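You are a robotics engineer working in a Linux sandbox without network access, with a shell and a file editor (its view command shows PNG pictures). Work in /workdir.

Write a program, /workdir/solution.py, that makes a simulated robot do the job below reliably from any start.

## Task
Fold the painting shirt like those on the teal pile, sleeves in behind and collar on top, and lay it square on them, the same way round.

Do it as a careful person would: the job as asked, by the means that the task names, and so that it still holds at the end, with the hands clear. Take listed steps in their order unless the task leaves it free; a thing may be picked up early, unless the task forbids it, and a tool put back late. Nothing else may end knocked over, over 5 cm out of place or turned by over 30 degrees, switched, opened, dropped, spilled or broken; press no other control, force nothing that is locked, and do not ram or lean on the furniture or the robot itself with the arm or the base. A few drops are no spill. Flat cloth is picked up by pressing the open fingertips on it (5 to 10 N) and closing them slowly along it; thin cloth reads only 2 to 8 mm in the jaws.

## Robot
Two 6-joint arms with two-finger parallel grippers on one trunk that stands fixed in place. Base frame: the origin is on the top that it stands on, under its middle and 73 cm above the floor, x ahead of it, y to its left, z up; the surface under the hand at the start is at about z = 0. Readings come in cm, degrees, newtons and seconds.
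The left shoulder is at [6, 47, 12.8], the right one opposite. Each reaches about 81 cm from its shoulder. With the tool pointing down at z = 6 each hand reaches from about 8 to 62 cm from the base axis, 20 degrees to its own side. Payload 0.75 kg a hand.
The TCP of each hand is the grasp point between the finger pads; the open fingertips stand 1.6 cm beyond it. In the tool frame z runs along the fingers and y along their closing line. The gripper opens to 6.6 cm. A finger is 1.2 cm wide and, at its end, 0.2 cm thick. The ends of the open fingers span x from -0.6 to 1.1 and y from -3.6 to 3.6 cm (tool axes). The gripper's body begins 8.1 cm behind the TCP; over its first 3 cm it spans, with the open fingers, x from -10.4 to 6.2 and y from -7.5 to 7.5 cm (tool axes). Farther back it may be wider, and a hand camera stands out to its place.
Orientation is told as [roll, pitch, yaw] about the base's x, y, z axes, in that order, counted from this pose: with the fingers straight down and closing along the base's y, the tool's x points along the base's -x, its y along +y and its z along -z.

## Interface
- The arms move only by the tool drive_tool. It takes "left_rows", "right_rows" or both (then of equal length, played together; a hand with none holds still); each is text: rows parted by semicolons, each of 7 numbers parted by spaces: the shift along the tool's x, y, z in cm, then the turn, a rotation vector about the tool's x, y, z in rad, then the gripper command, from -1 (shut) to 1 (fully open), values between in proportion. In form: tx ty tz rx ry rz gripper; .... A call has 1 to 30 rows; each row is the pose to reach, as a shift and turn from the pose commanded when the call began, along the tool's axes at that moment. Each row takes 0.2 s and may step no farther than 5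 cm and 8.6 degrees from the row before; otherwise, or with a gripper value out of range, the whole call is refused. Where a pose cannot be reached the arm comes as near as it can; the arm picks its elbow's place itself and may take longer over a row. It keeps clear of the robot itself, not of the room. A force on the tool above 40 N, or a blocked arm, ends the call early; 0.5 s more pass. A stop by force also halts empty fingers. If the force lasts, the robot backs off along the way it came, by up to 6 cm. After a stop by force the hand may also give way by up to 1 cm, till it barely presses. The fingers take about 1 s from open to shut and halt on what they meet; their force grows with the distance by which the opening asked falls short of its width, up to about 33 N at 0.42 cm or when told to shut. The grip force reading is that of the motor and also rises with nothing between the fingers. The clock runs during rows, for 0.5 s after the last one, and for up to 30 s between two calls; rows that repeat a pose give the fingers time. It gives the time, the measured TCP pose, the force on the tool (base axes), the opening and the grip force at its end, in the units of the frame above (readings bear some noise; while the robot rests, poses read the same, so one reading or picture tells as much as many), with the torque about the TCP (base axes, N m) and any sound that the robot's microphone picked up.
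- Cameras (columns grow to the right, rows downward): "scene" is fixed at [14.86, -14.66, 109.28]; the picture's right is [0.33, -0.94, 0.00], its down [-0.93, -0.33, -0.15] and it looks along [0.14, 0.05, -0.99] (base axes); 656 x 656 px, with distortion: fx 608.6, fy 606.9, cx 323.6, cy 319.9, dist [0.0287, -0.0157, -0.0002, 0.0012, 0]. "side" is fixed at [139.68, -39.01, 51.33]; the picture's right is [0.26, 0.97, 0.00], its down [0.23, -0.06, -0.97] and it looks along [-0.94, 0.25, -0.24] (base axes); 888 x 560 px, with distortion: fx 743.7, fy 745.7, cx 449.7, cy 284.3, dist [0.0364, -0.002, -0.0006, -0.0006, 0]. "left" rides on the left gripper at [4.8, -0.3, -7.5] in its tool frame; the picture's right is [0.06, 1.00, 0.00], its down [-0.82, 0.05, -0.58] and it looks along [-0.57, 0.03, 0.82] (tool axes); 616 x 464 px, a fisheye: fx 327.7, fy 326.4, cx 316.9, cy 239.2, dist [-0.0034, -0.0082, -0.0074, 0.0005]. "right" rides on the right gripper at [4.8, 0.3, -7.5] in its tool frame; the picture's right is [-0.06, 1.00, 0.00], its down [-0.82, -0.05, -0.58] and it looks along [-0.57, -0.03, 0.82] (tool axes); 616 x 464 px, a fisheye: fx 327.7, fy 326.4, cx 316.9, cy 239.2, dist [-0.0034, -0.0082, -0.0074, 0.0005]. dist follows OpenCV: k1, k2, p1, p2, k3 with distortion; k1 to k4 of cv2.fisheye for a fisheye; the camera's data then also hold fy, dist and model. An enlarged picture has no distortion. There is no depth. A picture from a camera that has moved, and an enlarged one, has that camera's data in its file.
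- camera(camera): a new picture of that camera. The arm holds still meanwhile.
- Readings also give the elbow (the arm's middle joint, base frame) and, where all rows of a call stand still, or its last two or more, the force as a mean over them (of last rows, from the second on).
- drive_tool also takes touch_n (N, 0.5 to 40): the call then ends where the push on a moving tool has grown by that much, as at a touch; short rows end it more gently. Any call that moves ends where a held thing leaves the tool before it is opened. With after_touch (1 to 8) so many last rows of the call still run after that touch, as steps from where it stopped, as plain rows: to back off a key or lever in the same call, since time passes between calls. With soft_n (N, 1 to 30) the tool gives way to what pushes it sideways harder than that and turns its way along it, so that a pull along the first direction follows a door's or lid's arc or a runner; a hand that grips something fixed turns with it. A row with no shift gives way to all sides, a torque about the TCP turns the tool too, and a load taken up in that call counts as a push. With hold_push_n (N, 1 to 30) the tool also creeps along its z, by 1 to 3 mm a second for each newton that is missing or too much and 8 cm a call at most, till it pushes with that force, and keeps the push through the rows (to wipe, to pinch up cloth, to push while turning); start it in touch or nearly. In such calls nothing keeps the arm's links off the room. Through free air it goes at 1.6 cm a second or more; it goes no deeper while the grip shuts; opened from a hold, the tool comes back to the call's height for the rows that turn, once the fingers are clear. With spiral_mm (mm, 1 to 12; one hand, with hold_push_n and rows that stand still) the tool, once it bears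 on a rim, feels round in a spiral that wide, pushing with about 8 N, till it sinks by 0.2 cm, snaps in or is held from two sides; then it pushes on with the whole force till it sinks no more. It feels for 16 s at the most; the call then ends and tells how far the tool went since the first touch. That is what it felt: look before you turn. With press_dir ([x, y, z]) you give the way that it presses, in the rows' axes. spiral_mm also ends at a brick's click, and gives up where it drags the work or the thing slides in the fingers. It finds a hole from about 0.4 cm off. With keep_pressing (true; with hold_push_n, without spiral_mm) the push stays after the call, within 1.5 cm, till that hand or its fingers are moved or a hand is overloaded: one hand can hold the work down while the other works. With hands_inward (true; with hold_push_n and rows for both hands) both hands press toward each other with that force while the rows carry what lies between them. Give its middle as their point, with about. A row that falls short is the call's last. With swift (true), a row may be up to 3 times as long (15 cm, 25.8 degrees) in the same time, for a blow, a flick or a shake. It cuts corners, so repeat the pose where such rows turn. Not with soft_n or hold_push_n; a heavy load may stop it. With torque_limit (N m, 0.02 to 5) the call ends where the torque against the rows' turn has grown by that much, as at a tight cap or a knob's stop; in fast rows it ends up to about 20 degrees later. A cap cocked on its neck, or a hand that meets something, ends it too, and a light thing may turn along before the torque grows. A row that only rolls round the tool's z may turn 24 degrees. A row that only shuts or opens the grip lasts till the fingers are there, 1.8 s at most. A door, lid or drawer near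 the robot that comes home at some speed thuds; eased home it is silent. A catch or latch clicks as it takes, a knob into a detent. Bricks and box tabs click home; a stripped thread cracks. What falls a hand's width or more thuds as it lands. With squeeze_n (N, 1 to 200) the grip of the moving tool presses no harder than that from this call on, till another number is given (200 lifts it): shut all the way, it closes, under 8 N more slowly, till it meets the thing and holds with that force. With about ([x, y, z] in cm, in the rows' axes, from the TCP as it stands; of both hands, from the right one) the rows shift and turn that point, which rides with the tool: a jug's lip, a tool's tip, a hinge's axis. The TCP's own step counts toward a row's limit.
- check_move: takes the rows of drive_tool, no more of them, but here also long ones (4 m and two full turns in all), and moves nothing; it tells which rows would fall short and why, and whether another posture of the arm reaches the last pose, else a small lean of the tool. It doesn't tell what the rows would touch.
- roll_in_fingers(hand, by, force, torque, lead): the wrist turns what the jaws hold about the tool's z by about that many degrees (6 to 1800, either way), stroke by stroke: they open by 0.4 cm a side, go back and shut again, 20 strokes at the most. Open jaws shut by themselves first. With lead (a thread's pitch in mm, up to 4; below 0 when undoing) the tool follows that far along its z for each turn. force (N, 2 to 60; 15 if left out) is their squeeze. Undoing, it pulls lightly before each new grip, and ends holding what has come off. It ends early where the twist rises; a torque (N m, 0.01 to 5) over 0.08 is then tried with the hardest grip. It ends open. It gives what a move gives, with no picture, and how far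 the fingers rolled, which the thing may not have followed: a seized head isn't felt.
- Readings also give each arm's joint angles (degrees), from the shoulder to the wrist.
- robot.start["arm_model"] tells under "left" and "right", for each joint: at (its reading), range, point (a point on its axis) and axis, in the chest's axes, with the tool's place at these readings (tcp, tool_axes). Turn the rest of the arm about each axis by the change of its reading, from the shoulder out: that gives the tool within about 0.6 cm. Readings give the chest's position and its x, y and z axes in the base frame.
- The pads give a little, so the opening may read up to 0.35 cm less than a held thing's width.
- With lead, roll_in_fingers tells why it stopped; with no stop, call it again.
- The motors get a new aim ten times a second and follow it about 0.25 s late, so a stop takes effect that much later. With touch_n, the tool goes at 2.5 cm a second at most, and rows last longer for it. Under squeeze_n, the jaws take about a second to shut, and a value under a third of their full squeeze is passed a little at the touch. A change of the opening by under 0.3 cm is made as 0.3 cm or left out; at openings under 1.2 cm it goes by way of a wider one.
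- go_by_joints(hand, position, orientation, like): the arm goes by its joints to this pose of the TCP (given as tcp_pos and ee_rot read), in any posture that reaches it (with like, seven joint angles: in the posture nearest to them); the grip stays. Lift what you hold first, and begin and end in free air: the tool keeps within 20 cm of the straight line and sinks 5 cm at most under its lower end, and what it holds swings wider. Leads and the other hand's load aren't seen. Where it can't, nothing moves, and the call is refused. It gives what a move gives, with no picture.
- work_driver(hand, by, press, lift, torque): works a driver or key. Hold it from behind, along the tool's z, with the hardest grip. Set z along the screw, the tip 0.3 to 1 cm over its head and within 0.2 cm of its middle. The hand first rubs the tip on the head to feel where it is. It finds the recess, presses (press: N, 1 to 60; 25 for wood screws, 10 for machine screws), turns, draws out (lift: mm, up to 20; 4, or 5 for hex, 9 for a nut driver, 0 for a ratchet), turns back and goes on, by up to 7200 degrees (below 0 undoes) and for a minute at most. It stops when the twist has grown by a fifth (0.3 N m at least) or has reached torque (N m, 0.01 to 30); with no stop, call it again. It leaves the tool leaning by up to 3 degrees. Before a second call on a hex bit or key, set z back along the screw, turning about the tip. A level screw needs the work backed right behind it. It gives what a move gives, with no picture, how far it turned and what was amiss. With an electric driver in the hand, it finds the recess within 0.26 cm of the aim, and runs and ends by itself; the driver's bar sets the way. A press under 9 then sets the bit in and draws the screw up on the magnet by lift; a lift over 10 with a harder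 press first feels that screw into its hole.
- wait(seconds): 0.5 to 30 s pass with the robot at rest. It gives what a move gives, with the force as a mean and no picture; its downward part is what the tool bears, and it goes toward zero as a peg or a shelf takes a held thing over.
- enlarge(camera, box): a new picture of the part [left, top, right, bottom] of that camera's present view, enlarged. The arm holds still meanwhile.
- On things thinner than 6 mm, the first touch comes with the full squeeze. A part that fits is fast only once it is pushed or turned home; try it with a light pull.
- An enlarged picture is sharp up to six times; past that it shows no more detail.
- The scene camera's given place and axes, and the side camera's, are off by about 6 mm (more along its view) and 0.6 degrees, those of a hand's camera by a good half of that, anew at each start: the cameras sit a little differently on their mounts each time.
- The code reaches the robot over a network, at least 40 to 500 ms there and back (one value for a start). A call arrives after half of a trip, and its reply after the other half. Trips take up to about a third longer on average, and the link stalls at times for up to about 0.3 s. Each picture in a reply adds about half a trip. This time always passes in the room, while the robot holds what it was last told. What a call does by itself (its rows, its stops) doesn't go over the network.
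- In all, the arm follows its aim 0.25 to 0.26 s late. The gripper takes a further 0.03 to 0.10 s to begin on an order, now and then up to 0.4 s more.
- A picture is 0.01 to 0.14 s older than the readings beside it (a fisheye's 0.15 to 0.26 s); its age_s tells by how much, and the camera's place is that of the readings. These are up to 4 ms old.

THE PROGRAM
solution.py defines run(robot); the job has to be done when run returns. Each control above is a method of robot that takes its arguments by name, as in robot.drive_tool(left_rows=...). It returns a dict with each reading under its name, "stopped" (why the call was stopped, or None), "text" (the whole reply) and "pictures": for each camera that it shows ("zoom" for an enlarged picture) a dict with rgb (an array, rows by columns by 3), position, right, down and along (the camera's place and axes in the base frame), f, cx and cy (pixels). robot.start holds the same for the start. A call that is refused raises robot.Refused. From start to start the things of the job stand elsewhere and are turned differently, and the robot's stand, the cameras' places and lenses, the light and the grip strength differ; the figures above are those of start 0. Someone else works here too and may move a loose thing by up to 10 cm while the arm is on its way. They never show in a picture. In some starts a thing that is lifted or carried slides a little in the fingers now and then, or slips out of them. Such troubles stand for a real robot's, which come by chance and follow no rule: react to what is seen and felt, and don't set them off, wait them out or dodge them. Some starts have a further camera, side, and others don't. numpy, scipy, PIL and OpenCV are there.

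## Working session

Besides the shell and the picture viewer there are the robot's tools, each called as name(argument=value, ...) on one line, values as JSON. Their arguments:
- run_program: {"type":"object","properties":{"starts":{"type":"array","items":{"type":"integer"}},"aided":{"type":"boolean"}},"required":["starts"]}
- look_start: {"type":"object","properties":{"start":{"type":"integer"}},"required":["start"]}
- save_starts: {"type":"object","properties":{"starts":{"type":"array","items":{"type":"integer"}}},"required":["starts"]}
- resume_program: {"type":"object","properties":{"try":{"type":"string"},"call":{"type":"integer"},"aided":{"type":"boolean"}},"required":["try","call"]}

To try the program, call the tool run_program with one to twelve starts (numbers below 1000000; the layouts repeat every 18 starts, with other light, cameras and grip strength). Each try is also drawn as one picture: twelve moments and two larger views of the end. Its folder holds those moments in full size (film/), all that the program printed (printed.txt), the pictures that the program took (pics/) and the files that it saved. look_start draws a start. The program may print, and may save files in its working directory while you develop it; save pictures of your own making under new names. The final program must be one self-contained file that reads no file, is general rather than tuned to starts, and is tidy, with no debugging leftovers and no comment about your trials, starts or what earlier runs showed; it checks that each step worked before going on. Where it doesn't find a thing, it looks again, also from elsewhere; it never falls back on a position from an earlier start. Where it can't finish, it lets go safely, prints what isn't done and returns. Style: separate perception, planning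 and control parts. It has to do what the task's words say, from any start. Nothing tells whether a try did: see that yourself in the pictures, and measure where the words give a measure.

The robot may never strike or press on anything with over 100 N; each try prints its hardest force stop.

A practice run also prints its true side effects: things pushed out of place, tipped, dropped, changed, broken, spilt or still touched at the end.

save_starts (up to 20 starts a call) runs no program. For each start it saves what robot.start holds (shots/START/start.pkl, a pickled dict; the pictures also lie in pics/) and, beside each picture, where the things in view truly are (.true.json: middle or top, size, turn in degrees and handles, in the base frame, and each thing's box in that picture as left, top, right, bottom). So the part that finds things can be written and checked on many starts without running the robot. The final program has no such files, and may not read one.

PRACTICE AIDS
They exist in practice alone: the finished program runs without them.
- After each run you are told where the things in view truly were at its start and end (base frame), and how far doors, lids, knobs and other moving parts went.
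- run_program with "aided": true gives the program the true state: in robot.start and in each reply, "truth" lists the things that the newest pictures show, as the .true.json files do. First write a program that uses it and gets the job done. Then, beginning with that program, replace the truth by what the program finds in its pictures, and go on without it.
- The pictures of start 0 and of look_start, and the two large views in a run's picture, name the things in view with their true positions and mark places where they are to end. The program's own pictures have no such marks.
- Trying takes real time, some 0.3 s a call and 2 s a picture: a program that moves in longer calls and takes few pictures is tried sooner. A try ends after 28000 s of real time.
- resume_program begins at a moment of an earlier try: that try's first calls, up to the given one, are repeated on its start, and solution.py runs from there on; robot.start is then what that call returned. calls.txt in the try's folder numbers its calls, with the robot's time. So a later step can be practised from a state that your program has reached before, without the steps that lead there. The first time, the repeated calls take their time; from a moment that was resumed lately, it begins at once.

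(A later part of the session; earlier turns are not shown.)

```bash
cd /workdir; for s in 0 2 3 4 5 8 10; do echo "--- $s"; grep -v "drive #\|^  File\|^    \|Traceback\|^calib\|^stack\|^look\|^$" runs/042_start$s/log.txt | sed 's/body/b/; s/sleeves/s/; s/cuffs/c/; s/beyond/y/; s/want[^ ]* //g' | tr '\n' '|' | sed 's/  */ /g; s/|neck/\nneck/g' | cut -c1-260; echo; done; ONLY=0,2,3,4,5,8,10 B=-2,60,-42,34 S=0.6 C=4 python3 dev/b.py 042 lay_out 99
```

```text
--- 0
neck [29.0,33.9,-82.5] 0.44|OPEN [23.0,48.9,-73.0] b 35.52 s 2.29 c 5.34 y 0.00|== draw_apart #16 t36 real 57| pinched l[37.0,17.0,0.3] o0.40
neck [42.1,0.6,178.6] 0.20|OPEN [38.6,-18.5,112.2] b 23.39 s 2.23 c 4.77 y 0.00|== lay_out #26 t58 real 247| clean 1 13.5| clean -1 16.0| pinched l[37.1,12.3,0.6] o0.24 r[36.0,-9.5,-0.0] o0.40
neck [2.6,1.2,-3.6] 0.34|OPEN [2.4,1.9,-4.1] b 1.11 s 1.06 c 1.88 y 0.00|== draw_apart #40 t91 real 447| pinched r[41.3,-12.8,0.0] o0.40
neck [6.2,2.2,-40.2] 0.36|OPEN [5.6,2.3,-41.2] b 1.00 s 1.82 c 2.31 y 0.00|== draw_apart #50 t109 real 517| pinched r[27.1,-33.6,0.1] o0.38
neck [11.3,-18.5,-50.2] 0.25|OPEN [11.0,-18.1,-49.2] b 0.62 s 1.52 c 1.93 y 0.00|== lay_out #60 t125 real 573| clean 1 16.0| clean -1 16.0|<run_path>.Setback: the left hand can't reach [ 25.6 -12. 0. ]|END #60 real 573|

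--- 2
neck [22.8,9.3,-139.0] 0.44|OPEN [33.0,-15.2,-232.7] b 36.18 s 2.28 c 6.01 y 0.00|== draw_apart #16 t33 real 47| pinched r[21.6,-2.8,0.1] o0.22
neck [31.5,-2.4,-163.2] 0.23|OPEN [27.7,-28.6,-257.6] b 26.66 s 2.25 c 5.02 y 0.00|== lay_out #26 t49 real 160| clean 1 8.0| clean -1 16.0| pinched l[21.7,8.4,0.3] o0.35 r[30.5,-8.6,0.5] o0.25
neck [13.4,-0.6,10.6] 0.23|OPEN [8.1,2.8,5.4] b 8.26 s 2.12 c 2.17 y 0.01|== lay_out #40 t86 real 399| clean 1 16.0| clean -1 11.0| pinched l[16.5,14.5,0.3] o0.43 r[18.9,-8.0,0.2] o0.32
neck [9.6,-1.0,4.1] 0.14|OPEN [7.9,-0.8,4.5] b 2.98 s 0.77 c 1.47 y 0.00|== lay_out #54 t118 real 545| clean 1 16.0| clean -1 16.0| pinched l[14.8,13.2,0.4] o0.39 r[16.8,-13.9,0.0] o0.27
neck [3.7,-0.8,2.1] 0.25|OPEN [3.8,-0.1,-1.0] b 0.00 s 0.15 c 1.00 y 0.00|== lay_out #68 t155 real 714| clean 1 13.5| clean -1 16.0| pinched l[8.8,10.3,0.3] o0.38 r[9.0,-12.1,0.7] o0.20|<run_path>.Setback: the shirt doesn't lie open|END #79 real 847|

--- 3
neck [27.5,26.1,-119.0] 0.39|OPEN [15.8,41.5,-70.9] b 36.38 s 2.30 c 5.80 y 0.00|== draw_apart #16 t34 real 54| pinched r[27.7,9.2,0.4] o0.31
neck [37.0,-0.6,169.2] 0.21|OPEN [27.7,-20.9,90.3] b 26.25 s 2.21 c 5.47 y 0.03|== lay_out #26 t51 real 176| clean 1 7.5| clean -1 16.0| pinched l[33.3,13.6,0.2] o0.34 r[33.4,-5.3,0.4] o0.48
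neck [9.3,-3.7,5.2] 0.23|OPEN [9.0,-3.0,5.2] b 1.17 s 1.50 c 2.16 y 0.00|== lay_out #40 t86 real 423| clean 1 16.0| clean -1 16.0| pinched l[14.0,10.6,0.3] o0.31 r[17.1,-16.2,0.2] o0.27
neck [3.0,-2.0,-5.9] 0.29|OPEN [3.1,-2.9,0.7] b 0.00 s 0.73 c 1.98 y 0.00|== lay_out #54 t118 real 557| clean 1 16.0| clean -1 16.0| pinched l[8.8,12.3,0.8] o0.31 r[8.5,-15.2,0.7] o0.27
neck [5.8,-15.6,27.6] 0.34|OPEN [3.6,-4.6,3.9] b 0.00 s 0.52 c 1.53 y 0.00|== draw_apart #68 t150 real 704| pinched r[45.1,-15.2,0.2] o0.37|<run_path>.Setback: the shirt doesn't lie open|END #76 real 756|

--- 4
neck [15.1,12.9,32.6] 0.45|OPEN [-3.9,20.7,-11.4] b 36.06 s 2.27 c 5.97 y 0.00|== draw_apart #16 t33 real 44| pinched r[25.6,8.9,0.2] o0.31
neck [36.4,-0.3,174.6] 0.23|OPEN [29.6,-21.2,97.8] b 25.84 s 2.28 c 5.52 y 0.01|== lay_out #26 t49 real 148| clean 1 7.5| clean -1 16.0| pinched l[31.3,13.6,0.4] o0.39 r[33.2,-5.3,0.3] o0.47
neck [13.8,-2.4,7.9] 0.22|OPEN [10.1,2.8,-0.4] b 4.27 s 2.27 c 3.04 y 0.00|== lay_out #40 t79 real 358| clean 1 12.5| clean -1 7.5| pinched l[16.2,8.5,0.5] o0.43 r[16.8,-8.1,0.7] o0.47
neck [11.0,-0.3,1.2] 0.22|OPEN [10.8,1.5,0.6] b 1.16 s 2.20 c 3.83 y 0.00|== lay_out #54 t110 real 494| clean 1 16.0| clean -1 9.0| pinched l[16.2,13.3,0.2] o0.43 r[14.5,-7.5,0.3] o0.39
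neck [11.2,-0.9,4.8] 0.17|OPEN [11.3,-0.1,4.9] b 0.05 s 1.11 c 1.97 y 0.00|== lay_out #68 t140 real 629| clean 1 16.0| clean -1 16.0| pinched l[15.9,13.7,0.1] o0.39 r[18.8,-13.4,0.2] o0.43|<run_path>.Setback: the shirt doesn't lie open|END #79 real 745|

--- 5
neck [25.3,5.1,35.6] 0.43|OPEN [6.4,13.9,-12.9] b 35.67 s 2.28 c 5.91 y 0.00|== draw_apart #16 t36 real 51| pinched r[36.1,1.2,0.0] o0.34
neck [40.9,-4.1,169.6] 0.26|OPEN [27.1,-25.6,79.8] b 26.80 s 2.28 c 5.06 y 0.00|== lay_out #26 t54 real 176| clean 1 7.5| clean -1 16.0| pinched l[36.5,9.9,0.8] o0.27 r[37.1,-8.8,0.2] o0.49
neck [10.9,-2.5,6.7] 0.24|OPEN [10.4,-1.2,4.9] b 1.31 s 1.65 c 2.06 y 0.00|== lay_out #40 t92 real 394| clean 1 16.0| clean -1 15.5| pinched l[15.0,11.7,1.0] o0.38 r[19.3,-13.6,0.1] o0.38
neck [3.6,-12.8,24.8] 0.41|OPEN [1.8,-0.4,-0.2] b 0.22 s 0.29 c 1.15 y 0.00|== draw_apart #54 t126 real 540| pinched r[42.2,-14.1,0.1] o0.38
neck [3.1,-1.1,-35.5] 0.30|OPEN [4.3,0.6,-38.0] b 0.00 s 0.56 c 1.49 y 0.00|== lay_out #64 t144 real 607| clean 1 16.0| clean -1 16.0|<run_path>.Setback: the right hand can't reach [ -2. -15.4 0. ]|END #64 real 607|

--- 8
neck [16.2,15.6,38.4] 0.44|OPEN [2.2,3.7,36.0] b 35.53 s 2.31 c 4.75 y 0.00|== draw_apart #16 t33 real 45| pinched l[26.7,12.1,0.2] o0.29
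neck [37.0,2.8,-174.9] 0.18|OPEN [35.2,-17.2,114.1] b 24.48 s 2.29 c 5.62 y 0.00|== lay_out #26 t52 real 175| clean 1 13.5| clean -1 16.0| pinched l[31.1,14.0,0.3] o0.29 r[32.3,-8.1,0.5] o0.29
neck [4.1,-1.3,-4.0] 0.22|OPEN [3.8,-0.4,-2.8] b 0.00 s 1.15 c 1.76 y 0.00|== lay_out #40 t81 real 346| clean 1 11.5| clean -1 15.0| pinched l[8.5,8.4,0.9] o0.31 r[8.3,-14.0,0.5] o0.31
neck [10.7,0.1,-1.8] 0.15|OPEN [10.3,-0.4,-0.4] b 0.27 s 2.23 c 3.34 y 0.00|== lay_out #54 t112 real 474| clean 1 11.5| clean -1 16.0| pinched l[15.5,9.6,0.3] o0.26 r[16.4,-13.6,0.4] o0.31
neck [9.8,0.3,-3.0] 0.15|OPEN [10.1,-0.6,-2.0] b 0.02 s 1.83 c 2.35 y 0.00|== lay_out #68 t142 real 608| clean 1 14.5| clean -1 16.0| pinched l[16.0,11.6,0.2] o0.39 r[15.1,-12.0,0.5] o0.39|<run_path>.Setback: the shirt doesn't lie open|END #79 real 746|

--- 10
neck [10.9,8.8,12.6] 0.46|OPEN [-15.7,12.3,-7.7] b 30.43 s 2.17 c 5.17 y 0.00|== draw_apart #16 t34 real 56| pinched r[19.1,1.4,0.1] o0.20
neck [32.5,-2.8,-179.9] 0.19|OPEN [29.4,-23.4,105.5] b 26.80 s 2.29 c 5.00 y 0.00|== lay_out #26 t52 real 176| clean 1 7.5| clean -1 16.0| pinched l[26.3,10.8,0.3] o0.35 r[29.8,-8.1,0.2] o0.49
neck [8.1,-1.0,4.8] 0.21|OPEN [5.9,1.4,0.3] b 4.91 s 2.25 c 2.76 y 0.00|== lay_out #40 t85 real 411| clean 1 16.0| clean -1 12.0| pinched l[13.1,13.3,0.2] o0.24 r[14.2,-9.1,0.1] o0.27
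neck [10.0,-1.4,0.9] 0.19|OPEN [6.6,1.4,-2.6] b 5.94 s 2.06 c 2.37 y 0.00|== lay_out #54 t118 real 543| clean 1 16.0| clean -1 12.5| pinched l[16.5,12.6,0.1] o0.28 r[14.9,-11.3,0.1] o0.27
neck [10.2,-0.7,3.6] 0.28|OPEN [7.8,-0.9,4.5] b 5.66 s 1.32 c 1.75 y 0.02|== lay_out #68 t151 real 681| clean 1 16.0| clean -1 16.0| pinched l[16.0,13.7,0.1] o0.28 r[17.6,-13.4,0.1] o0.32|<run_path>.Setback: the shirt doesn't lie open|END #79 real 795|
```

View /workdir/dev/m1.png

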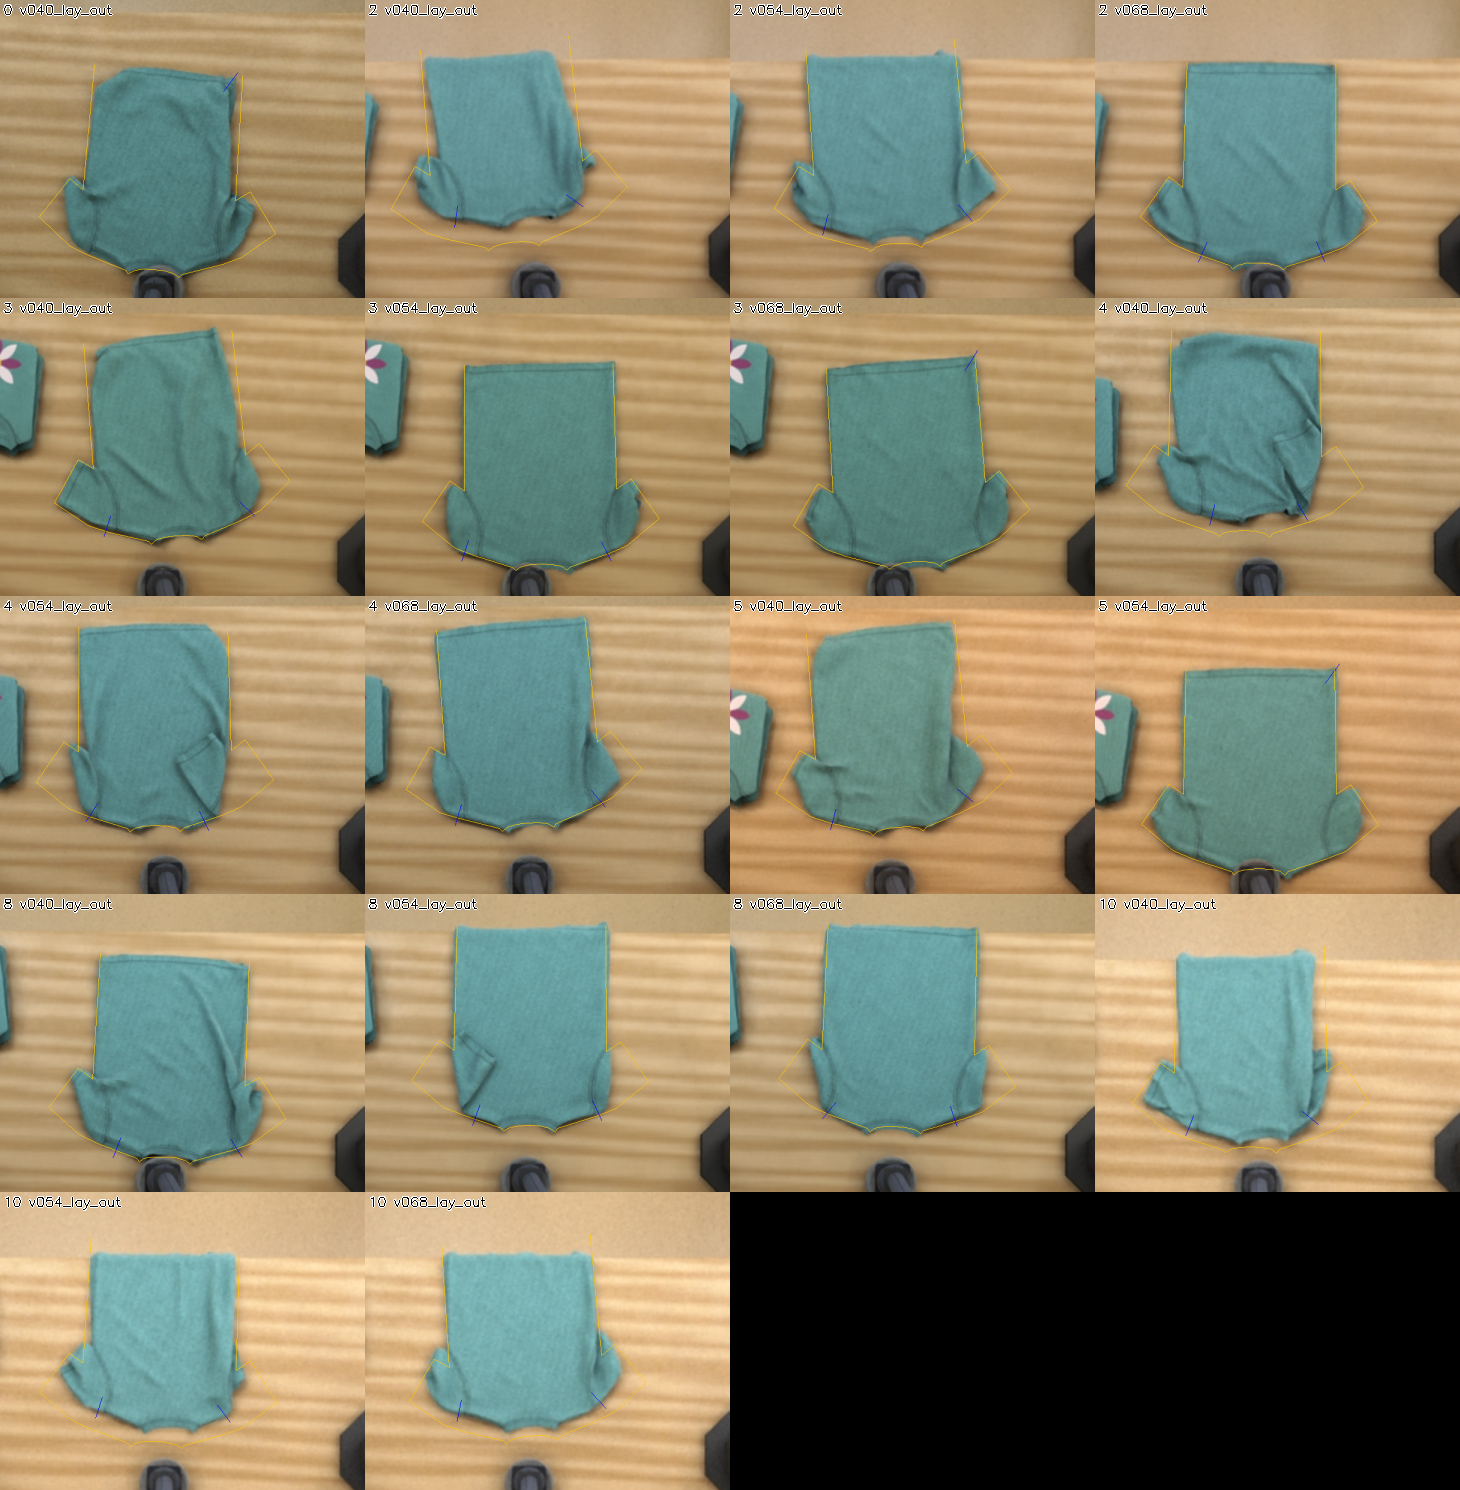

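```bash
cd /workdir; for s in 1 6 7; do echo "--- $s"; grep -v "^  File\|^    [a-z]* *[^d ]\|Traceback\|^$\|~~\|\^^" runs/042_start$s/log.txt | tail -n 3 | cut -c1-100 >/dev/null;  grep "drive #\|^look\|^neck\|calib\|^stack\|wrist" runs/042_start$s/log.txt | tail -n 8 | cut -c1-220; done; grep -h "out of reach\|GO st" runs/042_start*/log.txt | cut -c130-330; ONLY=1,6,7,9,11 B=-2,60,-42,34 S=0.6 C=4 python3 dev/b.py 042 [td] 99
```

```text
--- 1
    drive #23 t47.1 n2  l tip[28.1,-18.4,1.1] err[0.1,0.5,-0.3] F[-4.0,12.0,1.0] o3.99 
    drive #24 t48.9 n6  l tip[27.8,-19.5,7.9] err[-0.1,0.4,-3.5] F[0.0,0.0,-5.0] o3.99 
look #26 area 623 true mid[28.9,3.1,1.5] corners[[21.1,15.7,0.2],[27.3,5.8,0.1],[27.4,-18.4,0.1],[32.6,25.3,0.3]] neck[40.4,0.7,0.2] top6.1 open0.44
neck [42.7,0.9,174.3] 0.19
    drive #29 t56.9 n4  l tip[39.4,14.8,2.9] err[-0.2,-0.1,-0.1] F[2.0,-0.0,4.0] o4.38 r tip[35.3,-11.2,2.7] err[-0.3,-0.1,-0.3] F[1.0,0.0,4.0] o4.41 
    drive #30 t57.9 n2  l tip[39.5,14.9,0.9] err[-0.2,-0.1,-0.1] F[1.0,-2.0,4.0] o4.38 r tip[35.5,-11.0,0.7] err[-0.3,0.1,-0.3] F[1.0,2.0,3.0] o4.41 
    drive #31 t59.5 n5 6.0 l tip[39.6,14.7,0.6] err[-0.0,-0.2,-0.4] F[1.0,-1.0,12.0] o4.38 r tip[35.7,-10.9,0.2] err[-0.1,0.2,-0.8] F[-1.0,-1.0,12.0] o4.38 
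    drive #32 t60.8 n4 6.0 l tip[38.0,14.2,0.4] err[0.4,-0.0,-0.6] F[9.0,-6.0,10.0] o0.00 r tip[34.8,-9.6,0.2] err[0.3,-0.3,-0.8] F[-4.0,-9.0,10.0] o0.39 
--- 6
  wrist shift [-3.6,0.8,6.2] turn 3.3
  wrist shift [-2.3,0.4,8.3] turn 4.2
look #59 area 1455 true mid[23.3,-14.6,0.7] corners[[43.0,-17.2,0.6],[27.0,-36.9,0.8],[8.2,-22.3,0.5],[27.9,3.6,0.1]] neck[8.5,-2.6,1.2] top2.7 open0.77
neck [6.5,-1.6,-52.4] 0.34
    drive #61 t120.3 n4  r tip[28.9,-41.9,3.1] err[0.2,-0.2,0.1] F[1.0,0.0,4.0] o4.95 
    drive #62 t121.5 n2  r tip[28.8,-41.8,0.9] err[0.3,-0.2,-0.1] F[2.0,-0.0,4.0] o4.95 
    drive #63 t123.2 n5 6.0 r tip[28.7,-41.7,0.1] err[0.2,-0.1,-0.9] F[1.0,1.0,4.0] o4.95 
    drive #64 t124.8 n4 6.0 r tip[28.3,-40.0,0.0] err[0.3,-0.9,-1.0] F[-2.0,-14.0,13.0] o0.00 
--- 7
  wrist shift [-0.5,0.1,0.3] turn 6.7
look #29 area 530 true mid[31.8,-1.3,1.7] corners[[26.8,12.4,0.2],[31.3,3.5,0.1],[27.2,-22.8,0.1],[36.8,16.4,0.1]] neck[40.5,-7.3,0.2] top6.2 open0.38
neck [42.5,-8.4,155.3] 0.25
    drive #32 t60.5 n4  l tip[43.8,7.0,2.9] err[0.1,0.1,-0.1] F[2.0,-0.0,4.0] o4.44 r tip[38.5,-13.9,3.0] err[0.0,-0.0,-0.0] F[2.0,1.0,3.0] o4.37 
    drive #33 t61.5 n2  l tip[43.6,6.9,0.8] err[0.0,0.1,-0.2] F[2.0,-1.0,4.0] o4.44 r tip[38.5,-13.9,0.9] err[0.0,-0.1,-0.1] F[1.0,1.0,3.0] o4.37 
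    drive #34 t63.1 n5 6.0 l tip[43.6,6.7,0.1] err[0.0,-0.1,-0.9] F[-7.0,7.0,9.0] o4.46 r tip[38.7,-13.6,0.5] err[0.2,0.2,-0.5] F[-1.0,-0.0,11.0] o4.34 
    drive #35 t64.5 n4 6.0 l tip[42.1,5.9,0.2] err[0.7,-0.5,-0.8] F[11.0,-8.0,10.0] o0.31 r tip[38.0,-12.1,0.4] err[0.4,-0.4,-0.6] F[-5.0,-8.0,10.0] o0.14 
    drive #36 t69.2 n20  l tip[44.9,10.2,43.4] err[0.9,-1.3,-2.5] F[2.0,0.0,-4.0] o0.26 r tip[44.9,-8.5,43.9] err[0.9,0.9,-2.1] F[6.0,6.0,5.0] o0.00 
```

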